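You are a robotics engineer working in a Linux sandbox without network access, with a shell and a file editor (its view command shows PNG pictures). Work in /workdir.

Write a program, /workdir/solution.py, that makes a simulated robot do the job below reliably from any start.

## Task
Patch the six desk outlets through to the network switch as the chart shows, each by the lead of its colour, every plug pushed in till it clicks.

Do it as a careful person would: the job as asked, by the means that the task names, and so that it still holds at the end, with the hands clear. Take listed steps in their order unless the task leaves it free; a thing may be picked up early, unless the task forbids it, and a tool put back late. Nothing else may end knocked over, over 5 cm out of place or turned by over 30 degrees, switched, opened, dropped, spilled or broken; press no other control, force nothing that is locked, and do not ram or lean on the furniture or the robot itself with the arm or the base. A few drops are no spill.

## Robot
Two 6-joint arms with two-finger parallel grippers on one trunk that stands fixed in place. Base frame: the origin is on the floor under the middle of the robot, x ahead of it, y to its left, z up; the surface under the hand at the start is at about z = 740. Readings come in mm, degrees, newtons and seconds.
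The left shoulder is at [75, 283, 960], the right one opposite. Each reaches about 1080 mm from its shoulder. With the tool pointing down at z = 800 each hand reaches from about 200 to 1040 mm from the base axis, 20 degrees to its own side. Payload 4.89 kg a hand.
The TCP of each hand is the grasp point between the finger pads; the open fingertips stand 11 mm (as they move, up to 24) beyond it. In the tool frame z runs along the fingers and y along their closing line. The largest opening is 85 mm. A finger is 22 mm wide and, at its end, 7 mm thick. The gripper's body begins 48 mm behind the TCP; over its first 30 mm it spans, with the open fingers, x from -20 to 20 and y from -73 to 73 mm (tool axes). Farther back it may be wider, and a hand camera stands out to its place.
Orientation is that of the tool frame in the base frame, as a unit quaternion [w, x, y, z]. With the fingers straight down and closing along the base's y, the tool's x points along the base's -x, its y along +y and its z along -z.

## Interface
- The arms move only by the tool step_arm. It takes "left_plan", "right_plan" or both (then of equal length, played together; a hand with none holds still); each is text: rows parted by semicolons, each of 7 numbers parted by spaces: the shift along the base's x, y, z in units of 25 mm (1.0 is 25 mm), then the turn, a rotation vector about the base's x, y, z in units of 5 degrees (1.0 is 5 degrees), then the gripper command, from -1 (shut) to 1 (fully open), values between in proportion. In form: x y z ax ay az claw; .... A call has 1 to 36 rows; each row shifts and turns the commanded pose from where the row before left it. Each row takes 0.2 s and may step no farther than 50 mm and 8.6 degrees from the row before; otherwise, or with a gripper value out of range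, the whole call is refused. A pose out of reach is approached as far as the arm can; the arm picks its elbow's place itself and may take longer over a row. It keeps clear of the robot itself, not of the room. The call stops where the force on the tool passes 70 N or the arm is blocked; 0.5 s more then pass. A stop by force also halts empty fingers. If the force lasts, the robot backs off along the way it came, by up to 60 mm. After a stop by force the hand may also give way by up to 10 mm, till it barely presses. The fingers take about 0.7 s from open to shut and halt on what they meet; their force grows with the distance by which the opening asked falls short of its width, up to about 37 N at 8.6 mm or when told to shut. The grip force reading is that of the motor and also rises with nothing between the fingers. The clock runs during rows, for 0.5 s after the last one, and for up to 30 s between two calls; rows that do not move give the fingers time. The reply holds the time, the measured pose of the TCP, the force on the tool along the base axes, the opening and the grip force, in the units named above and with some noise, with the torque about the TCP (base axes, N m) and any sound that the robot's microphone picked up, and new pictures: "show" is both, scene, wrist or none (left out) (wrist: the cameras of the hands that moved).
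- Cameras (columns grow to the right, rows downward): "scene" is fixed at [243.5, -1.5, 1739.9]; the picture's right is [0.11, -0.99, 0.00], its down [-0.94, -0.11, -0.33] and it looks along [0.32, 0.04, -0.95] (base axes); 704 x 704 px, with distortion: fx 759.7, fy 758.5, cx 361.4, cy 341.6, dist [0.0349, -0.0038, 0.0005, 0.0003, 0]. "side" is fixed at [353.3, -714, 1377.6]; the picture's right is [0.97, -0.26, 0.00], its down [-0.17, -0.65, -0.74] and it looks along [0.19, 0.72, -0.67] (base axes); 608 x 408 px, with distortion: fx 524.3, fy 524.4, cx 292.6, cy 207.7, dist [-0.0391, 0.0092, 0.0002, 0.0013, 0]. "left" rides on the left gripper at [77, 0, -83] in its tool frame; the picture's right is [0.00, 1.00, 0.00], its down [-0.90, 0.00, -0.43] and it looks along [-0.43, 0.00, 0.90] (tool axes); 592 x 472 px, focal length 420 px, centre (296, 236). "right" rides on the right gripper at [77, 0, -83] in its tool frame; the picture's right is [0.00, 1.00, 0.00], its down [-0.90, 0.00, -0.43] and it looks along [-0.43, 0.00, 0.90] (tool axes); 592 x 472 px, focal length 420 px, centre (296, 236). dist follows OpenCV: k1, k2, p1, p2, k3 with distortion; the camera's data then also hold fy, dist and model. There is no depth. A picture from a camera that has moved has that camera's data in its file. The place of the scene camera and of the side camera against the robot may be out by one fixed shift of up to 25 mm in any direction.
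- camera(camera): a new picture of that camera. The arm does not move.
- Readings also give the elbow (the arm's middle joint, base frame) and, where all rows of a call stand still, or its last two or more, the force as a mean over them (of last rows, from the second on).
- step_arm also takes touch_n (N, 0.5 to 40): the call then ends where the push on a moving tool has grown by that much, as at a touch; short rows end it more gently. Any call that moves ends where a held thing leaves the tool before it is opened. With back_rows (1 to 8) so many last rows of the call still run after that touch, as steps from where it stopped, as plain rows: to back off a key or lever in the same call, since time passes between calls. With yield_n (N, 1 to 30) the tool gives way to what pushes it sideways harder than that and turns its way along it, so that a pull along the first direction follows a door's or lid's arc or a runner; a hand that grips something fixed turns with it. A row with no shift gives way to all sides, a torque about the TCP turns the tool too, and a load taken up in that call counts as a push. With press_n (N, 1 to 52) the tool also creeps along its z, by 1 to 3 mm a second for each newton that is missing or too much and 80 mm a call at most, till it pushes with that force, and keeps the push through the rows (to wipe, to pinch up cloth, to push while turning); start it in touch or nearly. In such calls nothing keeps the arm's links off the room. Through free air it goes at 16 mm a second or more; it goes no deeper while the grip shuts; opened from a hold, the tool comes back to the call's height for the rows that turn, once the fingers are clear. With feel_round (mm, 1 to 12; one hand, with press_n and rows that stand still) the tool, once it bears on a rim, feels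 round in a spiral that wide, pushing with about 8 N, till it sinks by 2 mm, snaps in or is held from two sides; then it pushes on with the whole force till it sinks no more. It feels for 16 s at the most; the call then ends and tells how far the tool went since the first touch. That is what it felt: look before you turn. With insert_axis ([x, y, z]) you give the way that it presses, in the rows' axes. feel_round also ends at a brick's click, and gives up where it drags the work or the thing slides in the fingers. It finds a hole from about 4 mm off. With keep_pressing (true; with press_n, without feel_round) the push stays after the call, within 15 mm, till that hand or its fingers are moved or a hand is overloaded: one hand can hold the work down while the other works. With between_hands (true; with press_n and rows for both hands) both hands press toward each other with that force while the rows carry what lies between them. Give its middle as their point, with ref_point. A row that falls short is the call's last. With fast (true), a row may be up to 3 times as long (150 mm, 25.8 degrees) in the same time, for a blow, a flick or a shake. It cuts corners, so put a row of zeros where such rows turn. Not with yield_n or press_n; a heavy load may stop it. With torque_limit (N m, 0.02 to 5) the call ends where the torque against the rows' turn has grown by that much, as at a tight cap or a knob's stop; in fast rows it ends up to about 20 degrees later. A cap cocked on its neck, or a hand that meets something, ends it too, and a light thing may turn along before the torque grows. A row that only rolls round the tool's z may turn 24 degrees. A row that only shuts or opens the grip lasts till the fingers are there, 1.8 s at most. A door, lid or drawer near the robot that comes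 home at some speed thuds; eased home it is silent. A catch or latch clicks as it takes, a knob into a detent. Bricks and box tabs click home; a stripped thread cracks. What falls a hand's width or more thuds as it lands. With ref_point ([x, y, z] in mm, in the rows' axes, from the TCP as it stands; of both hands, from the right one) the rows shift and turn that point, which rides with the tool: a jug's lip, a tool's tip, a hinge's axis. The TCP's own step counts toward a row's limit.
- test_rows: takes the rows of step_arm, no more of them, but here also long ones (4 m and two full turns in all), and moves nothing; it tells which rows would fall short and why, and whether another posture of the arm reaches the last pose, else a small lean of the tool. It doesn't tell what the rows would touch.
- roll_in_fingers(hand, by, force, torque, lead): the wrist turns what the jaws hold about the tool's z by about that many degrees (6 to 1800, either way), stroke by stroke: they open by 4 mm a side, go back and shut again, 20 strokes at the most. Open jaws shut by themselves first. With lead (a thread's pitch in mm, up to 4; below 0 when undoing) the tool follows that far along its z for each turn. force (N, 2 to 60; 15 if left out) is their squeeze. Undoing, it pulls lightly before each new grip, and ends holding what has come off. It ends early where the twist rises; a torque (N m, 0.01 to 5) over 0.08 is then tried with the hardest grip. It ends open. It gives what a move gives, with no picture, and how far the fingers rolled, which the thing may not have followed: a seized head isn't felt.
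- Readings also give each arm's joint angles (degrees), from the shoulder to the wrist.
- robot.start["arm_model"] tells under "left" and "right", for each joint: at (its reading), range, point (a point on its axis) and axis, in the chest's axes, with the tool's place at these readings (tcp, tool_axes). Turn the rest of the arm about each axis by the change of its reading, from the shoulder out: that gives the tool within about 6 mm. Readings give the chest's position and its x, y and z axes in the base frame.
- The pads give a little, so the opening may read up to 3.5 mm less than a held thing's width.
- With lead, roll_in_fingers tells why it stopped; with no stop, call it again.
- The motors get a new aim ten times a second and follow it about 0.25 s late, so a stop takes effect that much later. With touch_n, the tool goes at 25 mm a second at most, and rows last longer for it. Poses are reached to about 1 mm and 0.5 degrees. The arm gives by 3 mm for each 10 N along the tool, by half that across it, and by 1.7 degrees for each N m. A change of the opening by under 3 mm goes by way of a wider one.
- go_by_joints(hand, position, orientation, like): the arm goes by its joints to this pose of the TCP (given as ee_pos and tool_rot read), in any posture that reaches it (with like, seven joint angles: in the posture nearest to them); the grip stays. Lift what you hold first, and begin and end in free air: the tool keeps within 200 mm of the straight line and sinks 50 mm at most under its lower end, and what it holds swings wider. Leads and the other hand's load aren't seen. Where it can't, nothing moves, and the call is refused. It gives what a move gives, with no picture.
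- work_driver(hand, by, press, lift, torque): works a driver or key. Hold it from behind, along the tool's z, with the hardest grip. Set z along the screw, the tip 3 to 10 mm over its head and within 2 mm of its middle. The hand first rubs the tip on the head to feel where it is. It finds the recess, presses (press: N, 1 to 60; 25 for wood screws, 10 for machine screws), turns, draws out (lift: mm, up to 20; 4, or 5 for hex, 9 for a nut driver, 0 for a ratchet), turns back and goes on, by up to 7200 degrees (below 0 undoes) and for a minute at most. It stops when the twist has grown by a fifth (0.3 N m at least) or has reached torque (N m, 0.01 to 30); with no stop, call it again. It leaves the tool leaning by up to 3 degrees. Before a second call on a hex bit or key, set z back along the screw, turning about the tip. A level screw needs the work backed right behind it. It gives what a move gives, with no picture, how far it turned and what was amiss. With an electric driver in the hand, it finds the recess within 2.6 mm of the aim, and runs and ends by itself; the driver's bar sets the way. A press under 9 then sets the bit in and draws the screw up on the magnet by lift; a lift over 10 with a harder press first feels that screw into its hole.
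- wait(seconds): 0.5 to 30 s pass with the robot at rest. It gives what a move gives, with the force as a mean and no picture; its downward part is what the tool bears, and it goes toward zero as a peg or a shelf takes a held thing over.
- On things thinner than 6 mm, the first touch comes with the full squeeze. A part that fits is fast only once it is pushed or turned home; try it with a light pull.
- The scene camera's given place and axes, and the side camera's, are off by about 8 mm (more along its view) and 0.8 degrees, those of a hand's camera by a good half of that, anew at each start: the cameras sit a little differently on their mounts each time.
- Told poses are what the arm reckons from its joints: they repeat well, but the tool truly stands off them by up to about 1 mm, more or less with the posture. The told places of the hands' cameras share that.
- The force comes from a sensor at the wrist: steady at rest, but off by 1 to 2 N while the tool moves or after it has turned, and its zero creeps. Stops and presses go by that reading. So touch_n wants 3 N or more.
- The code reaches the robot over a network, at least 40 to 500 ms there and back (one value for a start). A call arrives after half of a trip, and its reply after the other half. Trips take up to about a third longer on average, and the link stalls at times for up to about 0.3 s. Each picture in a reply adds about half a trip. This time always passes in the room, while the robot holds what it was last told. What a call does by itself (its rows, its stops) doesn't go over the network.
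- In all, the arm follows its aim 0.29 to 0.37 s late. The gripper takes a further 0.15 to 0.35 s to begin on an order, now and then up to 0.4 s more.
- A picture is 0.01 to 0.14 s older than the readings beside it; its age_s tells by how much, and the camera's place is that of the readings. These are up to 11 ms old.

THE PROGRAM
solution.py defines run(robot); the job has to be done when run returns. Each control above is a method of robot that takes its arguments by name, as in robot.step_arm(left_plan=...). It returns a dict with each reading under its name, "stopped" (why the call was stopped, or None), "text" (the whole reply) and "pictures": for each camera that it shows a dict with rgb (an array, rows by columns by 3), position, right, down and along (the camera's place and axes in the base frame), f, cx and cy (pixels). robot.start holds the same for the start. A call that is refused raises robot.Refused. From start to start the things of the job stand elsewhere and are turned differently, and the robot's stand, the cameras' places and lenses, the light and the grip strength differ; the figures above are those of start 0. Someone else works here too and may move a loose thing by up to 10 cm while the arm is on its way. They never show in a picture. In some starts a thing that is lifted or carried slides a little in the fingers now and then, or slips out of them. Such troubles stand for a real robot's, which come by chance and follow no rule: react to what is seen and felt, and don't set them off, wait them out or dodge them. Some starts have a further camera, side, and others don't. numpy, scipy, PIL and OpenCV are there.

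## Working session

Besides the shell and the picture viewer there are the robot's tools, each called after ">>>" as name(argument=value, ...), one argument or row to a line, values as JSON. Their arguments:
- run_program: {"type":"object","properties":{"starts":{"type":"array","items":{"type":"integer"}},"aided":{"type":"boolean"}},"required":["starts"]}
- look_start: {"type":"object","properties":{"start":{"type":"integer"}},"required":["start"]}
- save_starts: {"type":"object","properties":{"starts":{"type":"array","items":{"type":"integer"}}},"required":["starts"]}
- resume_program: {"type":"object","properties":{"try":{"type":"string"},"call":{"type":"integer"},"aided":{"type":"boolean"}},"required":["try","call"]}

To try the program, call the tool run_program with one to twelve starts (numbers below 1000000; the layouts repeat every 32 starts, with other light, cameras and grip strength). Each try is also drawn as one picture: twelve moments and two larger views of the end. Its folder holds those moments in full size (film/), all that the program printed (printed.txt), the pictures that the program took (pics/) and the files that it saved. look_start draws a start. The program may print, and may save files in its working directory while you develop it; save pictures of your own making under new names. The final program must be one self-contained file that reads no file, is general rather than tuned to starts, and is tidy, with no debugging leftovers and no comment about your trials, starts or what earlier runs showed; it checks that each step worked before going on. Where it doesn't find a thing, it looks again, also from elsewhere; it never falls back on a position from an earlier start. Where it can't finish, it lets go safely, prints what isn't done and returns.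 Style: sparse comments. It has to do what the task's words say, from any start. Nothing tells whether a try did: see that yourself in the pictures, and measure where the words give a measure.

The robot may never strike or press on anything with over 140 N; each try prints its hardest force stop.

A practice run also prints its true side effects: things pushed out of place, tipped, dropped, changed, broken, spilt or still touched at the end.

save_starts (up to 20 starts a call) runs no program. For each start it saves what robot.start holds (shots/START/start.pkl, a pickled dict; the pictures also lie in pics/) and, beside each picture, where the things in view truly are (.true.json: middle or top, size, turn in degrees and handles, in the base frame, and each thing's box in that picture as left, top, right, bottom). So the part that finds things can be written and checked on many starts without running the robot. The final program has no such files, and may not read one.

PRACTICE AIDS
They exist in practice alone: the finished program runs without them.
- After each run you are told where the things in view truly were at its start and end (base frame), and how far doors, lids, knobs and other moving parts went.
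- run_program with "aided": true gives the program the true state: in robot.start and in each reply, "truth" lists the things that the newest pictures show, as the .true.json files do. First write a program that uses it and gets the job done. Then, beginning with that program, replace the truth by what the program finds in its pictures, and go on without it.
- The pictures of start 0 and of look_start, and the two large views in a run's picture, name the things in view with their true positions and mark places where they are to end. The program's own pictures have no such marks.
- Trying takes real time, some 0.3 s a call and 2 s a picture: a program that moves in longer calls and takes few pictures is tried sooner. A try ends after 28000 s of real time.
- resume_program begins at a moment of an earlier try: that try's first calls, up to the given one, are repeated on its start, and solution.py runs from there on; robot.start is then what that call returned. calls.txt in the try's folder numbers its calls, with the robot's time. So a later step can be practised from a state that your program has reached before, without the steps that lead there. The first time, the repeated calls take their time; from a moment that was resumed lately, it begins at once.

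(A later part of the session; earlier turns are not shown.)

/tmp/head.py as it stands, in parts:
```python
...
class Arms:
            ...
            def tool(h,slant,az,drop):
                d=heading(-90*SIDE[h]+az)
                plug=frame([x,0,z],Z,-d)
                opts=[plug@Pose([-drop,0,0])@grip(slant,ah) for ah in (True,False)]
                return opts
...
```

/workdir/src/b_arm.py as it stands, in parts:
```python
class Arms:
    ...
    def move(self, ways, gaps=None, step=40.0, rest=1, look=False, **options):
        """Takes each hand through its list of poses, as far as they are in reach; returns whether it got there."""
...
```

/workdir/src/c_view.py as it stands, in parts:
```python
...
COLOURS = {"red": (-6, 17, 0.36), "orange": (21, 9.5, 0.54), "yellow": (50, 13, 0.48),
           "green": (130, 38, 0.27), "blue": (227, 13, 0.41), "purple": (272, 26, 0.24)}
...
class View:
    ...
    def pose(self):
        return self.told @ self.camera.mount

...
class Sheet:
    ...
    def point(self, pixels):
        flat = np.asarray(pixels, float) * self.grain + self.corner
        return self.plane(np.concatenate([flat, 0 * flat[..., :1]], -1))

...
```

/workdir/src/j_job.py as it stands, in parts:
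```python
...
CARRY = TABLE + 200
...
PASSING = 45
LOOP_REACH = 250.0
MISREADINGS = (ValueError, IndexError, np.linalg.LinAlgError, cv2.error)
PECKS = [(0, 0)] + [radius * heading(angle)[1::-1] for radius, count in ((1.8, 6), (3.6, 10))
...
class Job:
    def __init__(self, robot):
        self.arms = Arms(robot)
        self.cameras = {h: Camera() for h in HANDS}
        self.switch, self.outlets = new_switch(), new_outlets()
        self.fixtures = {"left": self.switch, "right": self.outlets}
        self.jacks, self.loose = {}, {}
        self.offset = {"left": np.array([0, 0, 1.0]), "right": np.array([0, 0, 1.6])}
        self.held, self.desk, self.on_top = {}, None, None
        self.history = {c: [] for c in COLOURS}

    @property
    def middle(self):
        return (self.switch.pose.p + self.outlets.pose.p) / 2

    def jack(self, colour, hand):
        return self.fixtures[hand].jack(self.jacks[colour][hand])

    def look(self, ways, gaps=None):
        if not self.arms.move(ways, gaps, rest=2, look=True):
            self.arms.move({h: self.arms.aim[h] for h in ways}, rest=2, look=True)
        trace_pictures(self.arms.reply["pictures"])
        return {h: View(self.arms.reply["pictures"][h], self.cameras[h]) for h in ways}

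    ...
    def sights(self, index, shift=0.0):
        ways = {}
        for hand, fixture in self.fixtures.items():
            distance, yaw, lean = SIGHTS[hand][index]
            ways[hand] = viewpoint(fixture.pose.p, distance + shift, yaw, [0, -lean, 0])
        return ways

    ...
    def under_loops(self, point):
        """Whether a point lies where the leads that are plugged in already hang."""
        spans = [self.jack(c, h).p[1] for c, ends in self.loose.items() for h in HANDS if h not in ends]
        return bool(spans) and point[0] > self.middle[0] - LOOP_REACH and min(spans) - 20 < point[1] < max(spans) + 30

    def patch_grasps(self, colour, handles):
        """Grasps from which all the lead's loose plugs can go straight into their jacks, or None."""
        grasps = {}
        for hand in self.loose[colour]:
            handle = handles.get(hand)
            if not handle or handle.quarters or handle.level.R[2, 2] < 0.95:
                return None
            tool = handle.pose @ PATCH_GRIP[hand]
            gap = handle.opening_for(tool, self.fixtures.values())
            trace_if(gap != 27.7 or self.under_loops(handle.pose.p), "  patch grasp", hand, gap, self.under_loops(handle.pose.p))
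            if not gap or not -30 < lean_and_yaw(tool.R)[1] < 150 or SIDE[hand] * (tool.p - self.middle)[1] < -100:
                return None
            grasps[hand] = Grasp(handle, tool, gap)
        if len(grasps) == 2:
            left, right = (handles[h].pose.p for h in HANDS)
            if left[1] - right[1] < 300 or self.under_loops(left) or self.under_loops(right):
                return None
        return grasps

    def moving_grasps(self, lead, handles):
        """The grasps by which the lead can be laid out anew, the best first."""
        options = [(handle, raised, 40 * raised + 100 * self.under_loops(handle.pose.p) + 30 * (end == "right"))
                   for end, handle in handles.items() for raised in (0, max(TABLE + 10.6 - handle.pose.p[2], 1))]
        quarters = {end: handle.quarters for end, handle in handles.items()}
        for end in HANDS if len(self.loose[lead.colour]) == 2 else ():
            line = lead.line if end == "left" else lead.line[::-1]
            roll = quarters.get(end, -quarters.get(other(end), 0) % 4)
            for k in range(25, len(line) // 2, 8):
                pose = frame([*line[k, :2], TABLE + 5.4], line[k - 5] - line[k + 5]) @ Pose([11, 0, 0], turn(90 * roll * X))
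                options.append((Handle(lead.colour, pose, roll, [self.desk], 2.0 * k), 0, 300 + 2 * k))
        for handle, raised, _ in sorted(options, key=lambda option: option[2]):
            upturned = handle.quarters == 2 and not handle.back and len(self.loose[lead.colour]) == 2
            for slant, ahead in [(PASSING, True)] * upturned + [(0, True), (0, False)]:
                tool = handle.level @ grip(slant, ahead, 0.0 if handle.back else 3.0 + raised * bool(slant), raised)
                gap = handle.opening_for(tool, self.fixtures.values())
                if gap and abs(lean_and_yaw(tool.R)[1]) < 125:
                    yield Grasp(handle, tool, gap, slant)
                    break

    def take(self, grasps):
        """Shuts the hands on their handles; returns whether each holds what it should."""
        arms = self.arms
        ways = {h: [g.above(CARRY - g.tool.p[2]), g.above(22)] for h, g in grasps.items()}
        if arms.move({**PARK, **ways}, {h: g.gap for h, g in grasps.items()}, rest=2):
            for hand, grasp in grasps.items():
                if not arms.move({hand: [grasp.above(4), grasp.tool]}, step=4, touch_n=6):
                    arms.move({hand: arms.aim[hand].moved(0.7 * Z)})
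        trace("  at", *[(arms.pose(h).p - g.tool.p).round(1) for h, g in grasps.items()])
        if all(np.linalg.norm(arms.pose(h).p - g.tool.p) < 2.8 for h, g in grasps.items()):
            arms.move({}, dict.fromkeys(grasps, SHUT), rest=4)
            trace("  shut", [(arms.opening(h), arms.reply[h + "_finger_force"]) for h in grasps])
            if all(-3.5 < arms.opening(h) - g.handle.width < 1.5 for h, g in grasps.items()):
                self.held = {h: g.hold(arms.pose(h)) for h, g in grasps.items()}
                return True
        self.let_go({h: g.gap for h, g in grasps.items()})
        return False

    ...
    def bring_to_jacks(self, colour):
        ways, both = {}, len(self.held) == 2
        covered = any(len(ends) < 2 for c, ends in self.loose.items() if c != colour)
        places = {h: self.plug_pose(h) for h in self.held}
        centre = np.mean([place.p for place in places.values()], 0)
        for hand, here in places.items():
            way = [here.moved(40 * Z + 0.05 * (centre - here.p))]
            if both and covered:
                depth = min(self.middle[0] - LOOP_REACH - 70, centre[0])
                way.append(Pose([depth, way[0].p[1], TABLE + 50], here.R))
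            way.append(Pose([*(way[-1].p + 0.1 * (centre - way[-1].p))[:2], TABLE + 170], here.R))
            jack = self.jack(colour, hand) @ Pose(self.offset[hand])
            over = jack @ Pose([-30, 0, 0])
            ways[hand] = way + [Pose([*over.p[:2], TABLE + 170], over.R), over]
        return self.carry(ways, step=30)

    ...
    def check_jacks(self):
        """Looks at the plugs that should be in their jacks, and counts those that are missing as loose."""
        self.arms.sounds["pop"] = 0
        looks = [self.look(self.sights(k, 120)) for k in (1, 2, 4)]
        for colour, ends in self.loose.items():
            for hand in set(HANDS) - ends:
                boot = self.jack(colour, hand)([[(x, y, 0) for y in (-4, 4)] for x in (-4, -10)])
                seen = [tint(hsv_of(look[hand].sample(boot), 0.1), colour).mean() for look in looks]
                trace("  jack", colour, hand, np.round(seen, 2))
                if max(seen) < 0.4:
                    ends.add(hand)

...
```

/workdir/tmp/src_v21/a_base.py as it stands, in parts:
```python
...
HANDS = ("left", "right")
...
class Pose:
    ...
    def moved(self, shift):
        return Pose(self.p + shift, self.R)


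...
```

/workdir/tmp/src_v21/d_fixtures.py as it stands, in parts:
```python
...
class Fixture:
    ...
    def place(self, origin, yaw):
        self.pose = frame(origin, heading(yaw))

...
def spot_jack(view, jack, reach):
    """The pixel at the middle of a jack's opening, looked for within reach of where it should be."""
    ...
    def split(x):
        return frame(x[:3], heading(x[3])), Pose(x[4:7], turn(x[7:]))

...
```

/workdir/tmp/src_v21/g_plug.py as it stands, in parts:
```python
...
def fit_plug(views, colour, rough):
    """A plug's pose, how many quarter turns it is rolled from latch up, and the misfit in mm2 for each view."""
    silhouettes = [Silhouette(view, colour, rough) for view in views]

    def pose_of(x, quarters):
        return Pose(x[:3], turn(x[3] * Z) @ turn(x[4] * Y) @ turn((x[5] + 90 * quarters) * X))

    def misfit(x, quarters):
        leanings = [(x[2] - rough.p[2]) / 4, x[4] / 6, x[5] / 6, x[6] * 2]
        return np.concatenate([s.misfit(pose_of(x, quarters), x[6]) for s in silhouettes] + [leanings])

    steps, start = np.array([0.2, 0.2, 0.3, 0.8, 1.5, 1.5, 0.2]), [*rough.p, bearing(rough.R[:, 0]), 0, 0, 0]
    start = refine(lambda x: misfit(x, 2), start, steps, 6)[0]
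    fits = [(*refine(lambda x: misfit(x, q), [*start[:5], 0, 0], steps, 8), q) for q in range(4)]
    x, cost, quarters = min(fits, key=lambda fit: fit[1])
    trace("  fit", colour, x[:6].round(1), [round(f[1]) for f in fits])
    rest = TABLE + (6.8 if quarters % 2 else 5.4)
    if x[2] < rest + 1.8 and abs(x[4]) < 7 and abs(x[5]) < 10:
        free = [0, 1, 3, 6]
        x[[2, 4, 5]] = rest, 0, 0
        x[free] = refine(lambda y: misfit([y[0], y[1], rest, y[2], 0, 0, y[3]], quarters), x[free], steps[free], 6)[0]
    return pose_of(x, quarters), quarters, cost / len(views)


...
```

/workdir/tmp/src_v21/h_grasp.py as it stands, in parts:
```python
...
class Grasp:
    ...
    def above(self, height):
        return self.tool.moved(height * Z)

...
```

View /workdir/tmp/a.png

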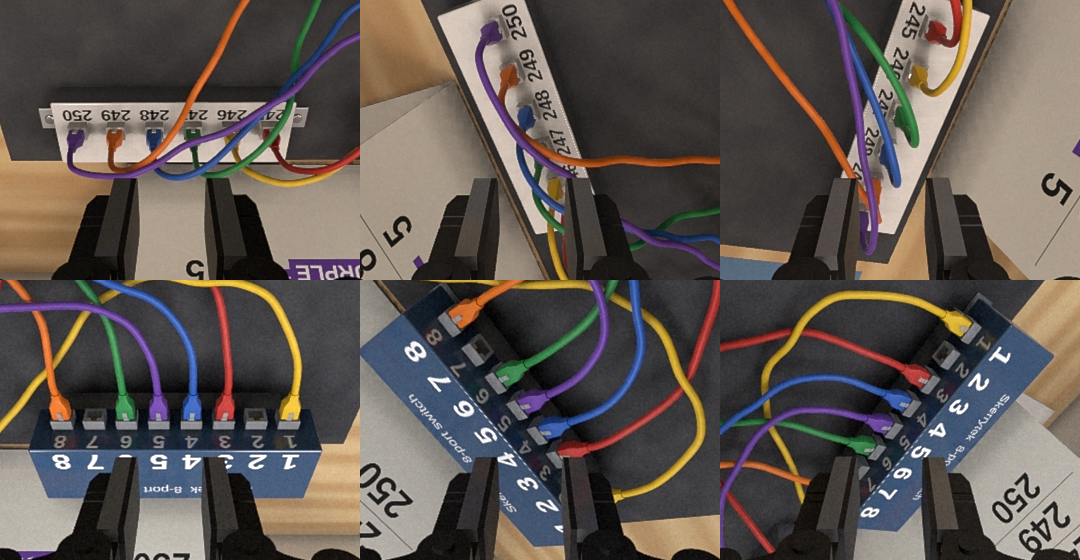

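```bash
cd /workdir && cat > ed.py <<'EOF'
def edit(f,*pairs):
    s=open(f).read()
    for a,b in pairs:
        assert s.count(a)==1,a
        s=s.replace(a,b)
    open(f,'w').write(s)
EOF
python3 - <<'EOF'
from ed import edit
edit('src/j_job.py',
('''        """Looks at the plugs that should be in their jacks, and counts those that are missing as loose."""
        self.arms.sounds["pop"] = 0
        looks = [self.look(self.sights(k, 120)) for k in (1, 2, 4)]
''','''        """Looks at the jacks that should hold plugs, and counts a plug as loose again where its jack is empty."""
        self.arms.sounds["pop"] = 0
        looks = [self.look(self.sights(k, 120), dict.fromkeys(HANDS, 85.0)) for k in (1, 2, 4)]
'''),
('''                boot = self.jack(colour, hand)([[(x, y, 0) for y in (-4, 4)] for x in (-4, -10)])
''','''                jack = self.jack(colour, hand)
                boot = jack([[(x, y, 0) for y in (-4, 4)] for x in (-4, -10)])
'''),
("                if max(seen) < 0.4:\n","                if max(seen) < 0.6 and any(spot_jack(look[hand], jack, (2, 2)) is not None for look in looks):\n"),
("        self.history = {c: [] for c in COLOURS}\n","        self.history, self.blocked = {c: [] for c in COLOURS}, []\n"),
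('''    def patch_grasps(self''','''    def off_mat(self, point):
        """Whether a point lies beside the work place, where other things stand."""
        return abs(point[1] - self.middle[1]) > MAT_REACH

    def hindrance(self, point):
        """How much is against taking a lead at a point."""
        blocks = sum(np.linalg.norm(point[:2] - place[:2]) < 25 + 2 * height for place, height in self.blocked)
        return 100 * self.under_loops(point) + 4 * max(abs(point[1] - self.middle[1]) - MAT_REACH, 0) + 250 * blocks

    def patch_grasps(self'''),
('''        options = [(handle, raised, 40 * raised + 100 * self.under_loops(handle.pose.p) + 30 * (end == "right"))
''','''        options = [(handle, raised, 40 * raised + 30 * (end == "right"))
'''),
("sorted(options, key=lambda option: option[2]):","sorted(options, key=lambda option: option[2] + self.hindrance(option[0].pose.p)):"),
('''        ways = {h: [g.above(CARRY - g.tool.p[2]), g.above(22)] for h, g in grasps.items()}
''','''        ways = {h: [g.above(CARRY - g.tool.p[2]), g.above(110 if self.off_mat(g.tool.p) else 22)] for h, g in grasps.items()}
'''),
('''                    arms.move({hand: arms.aim[hand].moved(0.7 * Z)})
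''','''                    arms.move({hand: arms.aim[hand].moved(0.7 * Z)})
                    height = arms.pose(hand).p[2] - grasp.tool.p[2]
                    self.blocked += [(grasp.tool.p, height)] * int(height > 9)
'''),
("LOOP_REACH = 250.0\n","LOOP_REACH, MAT_REACH = 250.0, 320.0\n"))
edit('src/g_plug.py',("if x[2] < rest + 1.8 and abs(x[4]) < 7 and abs(x[5]) < 10:","if x[2] < rest + 2.0 and abs(x[4]) < 7 and abs(x[5]) < 18:"))
EOF
grep -h "stopped in row" runs/01[89]_*/trace.txt runs/02[67]_*/trace.txt | grep -c "as was asked"; grep -h "  at " runs/019_*/trace.txt runs/02[67]_*/trace.txt | python3 -c "
import sys,re,numpy as np
z=[float(v.split()[2]) for l in sys.stdin for v in re.findall(r'\[(.*?)\]',l)]
print(len(z),sorted(z)[-14:])"; for s in 54 55 56 57 58 59 60 61 62 63 71 78; do f=runs/027_start$s/trace.txt; echo "$s relays $(grep -c relay $f) passed $(grep -c passed $f) rim $(grep -c ' rim' $f) jam $(grep -c ' jam' $f) slid $(grep -c ' slid' $f) home $(grep -c 'pushed home' $f) lost $(grep -c lost $f) thud $(grep -c thud $f) test $(grep -c '! test' $f) err $(grep -c ERROR $f) grip $(grep -m1 shut $f | cut -c9-22)"; done
```

```text
9
589 [0.9, 0.9, 1.0, 1.0, 2.3, 2.4, 2.4, 3.7, 7.0, 12.1, 19.3, 23.5, 39.6, 39.9]
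54 relays 3 passed 0 rim 2 jam 0 slid 0 home 0 lost 0 thud 0 test 0 err 0 grip (13.5, 39.3)]
55 relays 3 passed 0 rim 0 jam 0 slid 1 home 1 lost 0 thud 0 test 1 err 0 grip (13.7, 23.4)]
56 relays 3 passed 0 rim 2 jam 0 slid 0 home 0 lost 1 thud 0 test 0 err 0 grip (13.6, 36.8), 
57 relays 4 passed 0 rim 0 jam 0 slid 0 home 0 lost 0 thud 1 test 4 err 0 grip (10.8, 35.6)]
58 relays 15 passed 2 rim 2 jam 0 slid 1 home 0 lost 1 thud 1 test 4 err 0 grip (13.6, 22.7)]
59 relays 2 passed 0 rim 2 jam 0 slid 0 home 0 lost 1 thud 0 test 0 err 0 grip (13.7, 40.9), 
60 relays 5 passed 0 rim 4 jam 0 slid 0 home 0 lost 0 thud 0 test 1 err 0 grip (13.6, 26.9)]
61 relays 4 passed 0 rim 0 jam 0 slid 0 home 0 lost 0 thud 0 test 0 err 0 grip (13.7, 22.1), 
62 relays 6 passed 1 rim 0 jam 0 slid 0 home 0 lost 0 thud 0 test 0 err 0 grip (13.5, 39.4), 
63 relays 5 passed 0 rim 4 jam 0 slid 0 home 0 lost 0 thud 0 test 0 err 0 grip (13.7, 39.6)]
71 relays 5 passed 0 rim 0 jam 0 slid 0 home 0 lost 0 thud 0 test 0 err 0 grip (13.5, 35.7)]
78 relays 5 passed 0 rim 0 jam 0 slid 0 home 0 lost 0 thud 0 test 0 err 0 grip (13.7, 30.9)]
```

```bash
cd /workdir && ls && wc -l src/* && cat build.sh && cat src/z_exp.py && cat tl.sh
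```

```text
build.sh
dev.py
ed.py
exp_020.py
kin0.py
lib0.py
mkexp.py
mont.py
pics
runs
seq.py
shots
show.py
solution.py
src
start0
tl.sh
tmp
   81 src/a_base.py
   90 src/b_arm.py
  121 src/c_view.py
  136 src/d_fixtures.py
   71 src/e_chart.py
  104 src/f_leads.py
  121 src/g_plug.py
   64 src/h_grasp.py
  503 src/j_job.py
   59 src/z_exp.py
 1350 total
#!/bin/sh
cd /workdir && cat src/*.py > solution.py && python3 -c "import solution" && rm -rf __pycache__ && wc -l solution.py


import pickle
LOG={'pics':[],'holds':[],'n':0}
TXT=[]
def trace(*a): TXT.append(' '.join(map(str,a))); open('trace.txt','w').write('\n'.join(TXT)+'\n')
def trace_more(*a): TXT[-1]+=' '+' '.join(map(str,a)); open('trace.txt','w').write('\n'.join(TXT)+'\n')
FORCE_SLID=False
def trace_force(hand,load,depth,first): return FORCE_SLID and first<-5 and load>8 and depth>-5.6
def trace_look(job,h):
    if FORCE_SLID: job.arms.move({h:job.arms.aim[h]},rest=1,look=True)
def trace_error():
    import traceback; trace('  ! ERROR',traceback.format_exc())
def trace_if(c,*a):
    if c: trace(*a)
def trace_test(t):
    LOG['n']+=1
    if 'short' in t: trace('  ! test',LOG['n'],t[:150])
def trace_limit(job,step):
    trace('--- call',LOG['n'])
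    if job.arms.reply['clock']>LIMIT: trace_end(job); raise Limit
LIMIT=1600
def trace_pictures(p): LOG['pics'].append({h:{k:v for k,v in d.items() if k!='rgb'} for h,d in p.items()})
def trace_reply(r):
    LOG['n']+=1
    h=[l for l in r['text'].splitlines() if l.startswith('heard') and l!='heard: snap']
    if r['stopped'] or h or 'out of reach' in r['text']: trace('  ! call',LOG['n'],str(r['stopped'])[:170],h)
def trace_desk(job,views,leads):
    im=np.clip(job.desk.sheet.draw(views)[...,::-1]*1.3,0,255).astype(np.uint8).copy()
    for l in leads.values():
        if l is None: continue
        cv2.polylines(im,[job.desk.sheet.pixel(l.line).round().astype(np.int32)],False,(255,255,255),1)
        for p in l.plugs.values():
            if p is not None:
                a,b=job.desk.sheet.pixel(p([[0,0,0],[25,0,0]])).round().astype(int); cv2.arrowedLine(im,tuple(a),tuple(b),(255,255,255),1)
    cv2.imwrite('desk%03d.jpg'%LOG['n'],im)
def trace_hold(job,h,c):
    LOG['holds'].append((len(LOG['pics'])-1,{h:(c,job.plug_pose(h).p,job.plug_pose(h).R,job.held[h].p,job.held[h].R)}))
def trace_scene(job,q):
    if q: job.arms.robot.camera(camera='scene'); LOG['n']+=1
FIRST=True
def trace_order(job,c):
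    if FIRST:
        want='blue' if job.middle[0]>750 else 'red'
        return job.jacks[c]['right']-10*(c==want)
    return job.jacks[c]['right']
def trace_pass(job): pass
def trace_begin(job): np.set_printoptions(precision=2,suppress=True,linewidth=200)
def trace_end(job):
    trace('END t=%.0f'%job.arms.reply['clock'],job.arms.sounds,{c:e for c,e in job.loose.items() if e})
    print(TXT[-1])
    LOG['mount']={h:(c.mount.p,c.mount.R,c.cast) for h,c in job.cameras.items()}
    LOG['fix']={h:(f.pose.p,f.yaw) for h,f in job.fixtures.items() if f.pose}
    pickle.dump(LOG,open('log.pkl','wb'))
class Limit(Exception): pass
run_=run
def run(robot):
    try: run_(robot)
    except Limit: pass
#!/bin/sh
# brief trace: tl.sh RUN [extra exclusion regex]
grep -v "^---" runs/$1/trace.txt | grep -vE "^gauge|^  (${2:-fit})" | sed "s/\['left', 'right'\]//" | cut -c1-150
```

```bash
cd /workdir && cat src/a_base.py src/b_arm.py
```

```text
"""Patches six desk outlets to a network switch as the chart behind them shows.

The left hand serves the switch and the right hand the outlets. Lengths are in mm, angles in degrees.
A plug's frame has its origin in the middle of the boot's front face, x toward the nose and z toward the latch;
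a jack's frame is that of a plug seated in it.
"""
import itertools
import re

import cv2
import numpy as np
from scipy import ndimage, sparse
from scipy.optimize import least_squares, linear_sum_assignment
from scipy.sparse.csgraph import connected_components, dijkstra, minimum_spanning_tree
from scipy.spatial import cKDTree
from scipy.spatial.transform import Rotation

HANDS = ("left", "right")
SIDE = {"left": 1.0, "right": -1.0}
X, Y, Z = np.eye(3)
DOWN = np.diag([-1.0, 1.0, -1.0])


def unit(v):
    v = np.asarray(v, float)
    return v / max(np.linalg.norm(v), 1e-9)


def turn(vector):
    return Rotation.from_rotvec(np.radians(np.asarray(vector, float))).as_matrix()


def turn_of(matrix):
    return np.degrees(Rotation.from_matrix(matrix).as_rotvec())


def heading(angle):
    return np.array([np.cos(np.radians(angle)), np.sin(np.radians(angle)), 0.0])


def bearing(v):
    return float(np.degrees(np.arctan2(v[1], v[0])))


def wrap(angle):
    return (angle + 180.0) % 360.0 - 180.0


class Pose:
    def __init__(self, p=(0, 0, 0), R=np.eye(3)):
        self.p, self.R = np.array(p, float), np.array(R, float)

    def __matmul__(self, other):
        return Pose(self.p + self.R @ other.p, self.R @ other.R)

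    def __call__(self, points):
        return np.asarray(points, float) @ self.R.T + self.p

    def inv(self):
        return Pose(-self.R.T @ self.p, self.R.T)

    def moved(self, shift):
        return Pose(self.p + shift, self.R)


def frame(origin, x, z=Z):
    x = unit(x)
    z = unit(z - x * (x @ z))
    return Pose(origin, np.stack([x, np.cross(z, x), z], 1))


def lean_and_yaw(R):
    """Splits a tool orientation into its lean from straight down (a rotation vector) and its yaw."""
    axis = np.cross(-Z, R[:, 2])
    lean = unit(axis) * np.degrees(np.arctan2(np.linalg.norm(axis), -R[2, 2]))
    return lean, bearing(-(turn(-lean) @ R)[:, 0])


def tool_pose(p, yaw=0.0, lean=(0, 0, 0)):
    return Pose(p, turn(lean) @ turn(yaw * Z) @ DOWN)


class Arms:
    """Moves the arms and keeps track of the commanded poses, from which each call's rows go on.

    After a free move the record is drawn toward the measured pose, so that small losses don't add up."""

    def __init__(self, robot):
        self.robot, self.reply = robot, robot.start
        self.aim = {h: self.pose(h) for h in HANDS}
        self.gap = {h: 85.0 for h in HANDS}
        self.sounds = {"snap": 0, "pop": 0}

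    def pose(self, hand):
        w, x, y, z = self.reply[hand + "_tool_rot"]
        return Pose(self.reply[hand + "_ee_pos"], Rotation.from_quat([x, y, z, w]).as_matrix())

    def force(self, hand):
        return np.array(self.reply[hand + "_wrist_force"], float)

    def opening(self, hand):
        return self.reply[hand + "_opening"]

    def move(self, ways, gaps=None, step=40.0, rest=1, look=False, **options):
        """Takes each hand through its list of poses, as far as they are in reach; returns whether it got there."""
        self.gap.update(gaps or {})
        ways = {h: w if isinstance(w, list) else [w] for h, w in ways.items()}
        ways.update({h: [self.aim[h]] for h in gaps or {} if h not in ways})
        track = [{h: self.aim[h] for h in ways}]
        for k in range(max(map(len, ways.values()))):
            legs = {h: (track[-1][h], w[min(k, len(w) - 1)]) for h, w in ways.items()}
            count = max(rows_needed(a, b, step) for a, b in legs.values())
            track += [{h: between(a, b, (i + 1) / count) for h, (a, b) in legs.items()} for i in range(count)]
        track += [track[-1]] * rest
        for first in range(0, len(track) - 1, 36):
            part = track[first:first + 37]
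            try:
                reach = self.in_reach(part)
                if reach < len(part):
                    self.play(part[:reach] + [part[reach - 1]], **options)
                    return False
                if not self.play(part, show="wrist" if look and first + 37 >= len(track) else "none", **options):
                    return False
            except self.robot.Refused as refusal:
                print("A move was refused:", refusal)
                return False
        for hand in ways:
            if rest and np.linalg.norm(track[-1][hand].p - track[0][hand].p) > 15:
                self.aim[hand] = between(self.aim[hand], self.pose(hand), 0.7)
        return True

    def in_reach(self, track):
        """How many of a track's poses the arms can follow."""
        if all(np.linalg.norm(track[0][h].p - poses[h].p) < 60 for poses in track for h in poses):
            return len(track)
        text = self.robot.test_rows(**self.plans(track))["text"]
        trace_test(text)
        return min(map(int, re.findall(r"fall short: rows? (\d+)", text)), default=len(track))

    def play(self, track, **options):
        self.reply = self.robot.step_arm(**self.plans(track), **options)
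        for sound in self.sounds:
            self.sounds[sound] += len(re.findall("heard:.*" + sound, self.reply["text"]))
        trace_reply(self.reply)
        astray = self.reply["stopped"] or "out of reach" in self.reply["text"]
        self.aim.update({h: self.pose(h) for h in track[-1]} if astray else track[-1])
        return not astray

    def plans(self, track):
        plans = {}
        for hand in track[0]:
            claw = np.clip(self.gap[hand] / 42.5 - 1, -1, 1)
            rows = [[*(b[hand].p - a[hand].p) / 25, *turn_of(b[hand].R @ a[hand].R.T) / 5, claw]
                    for a, b in zip(track, track[1:])]
            plans[hand + "_plan"] = ";".join(" ".join("%.5f" % v for v in row) for row in rows)
        return plans


def between(a, b, t):
    """Lean and yaw change apart, so that the wrist never winds up."""
    (lean_a, yaw_a), (lean_b, yaw_b) = lean_and_yaw(a.R), lean_and_yaw(b.R)
    return tool_pose(a.p + t * (b.p - a.p), yaw_a + t * (yaw_b - yaw_a), lean_a + t * (lean_b - lean_a))


def rows_needed(a, b, step):
    (lean_a, yaw_a), (lean_b, yaw_b) = lean_and_yaw(a.R), lean_and_yaw(b.R)
    angle = np.hypot(np.linalg.norm(lean_b - lean_a), yaw_b - yaw_a)
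    if max(np.linalg.norm(lean_a), np.linalg.norm(lean_b)) > 20:
        angle = max(angle, 0.85 * (np.linalg.norm(lean_b - lean_a) + abs(yaw_b - yaw_a)))
    return max(1, int(np.ceil(max(np.linalg.norm(b.p - a.p) / step, angle / 8))))
```

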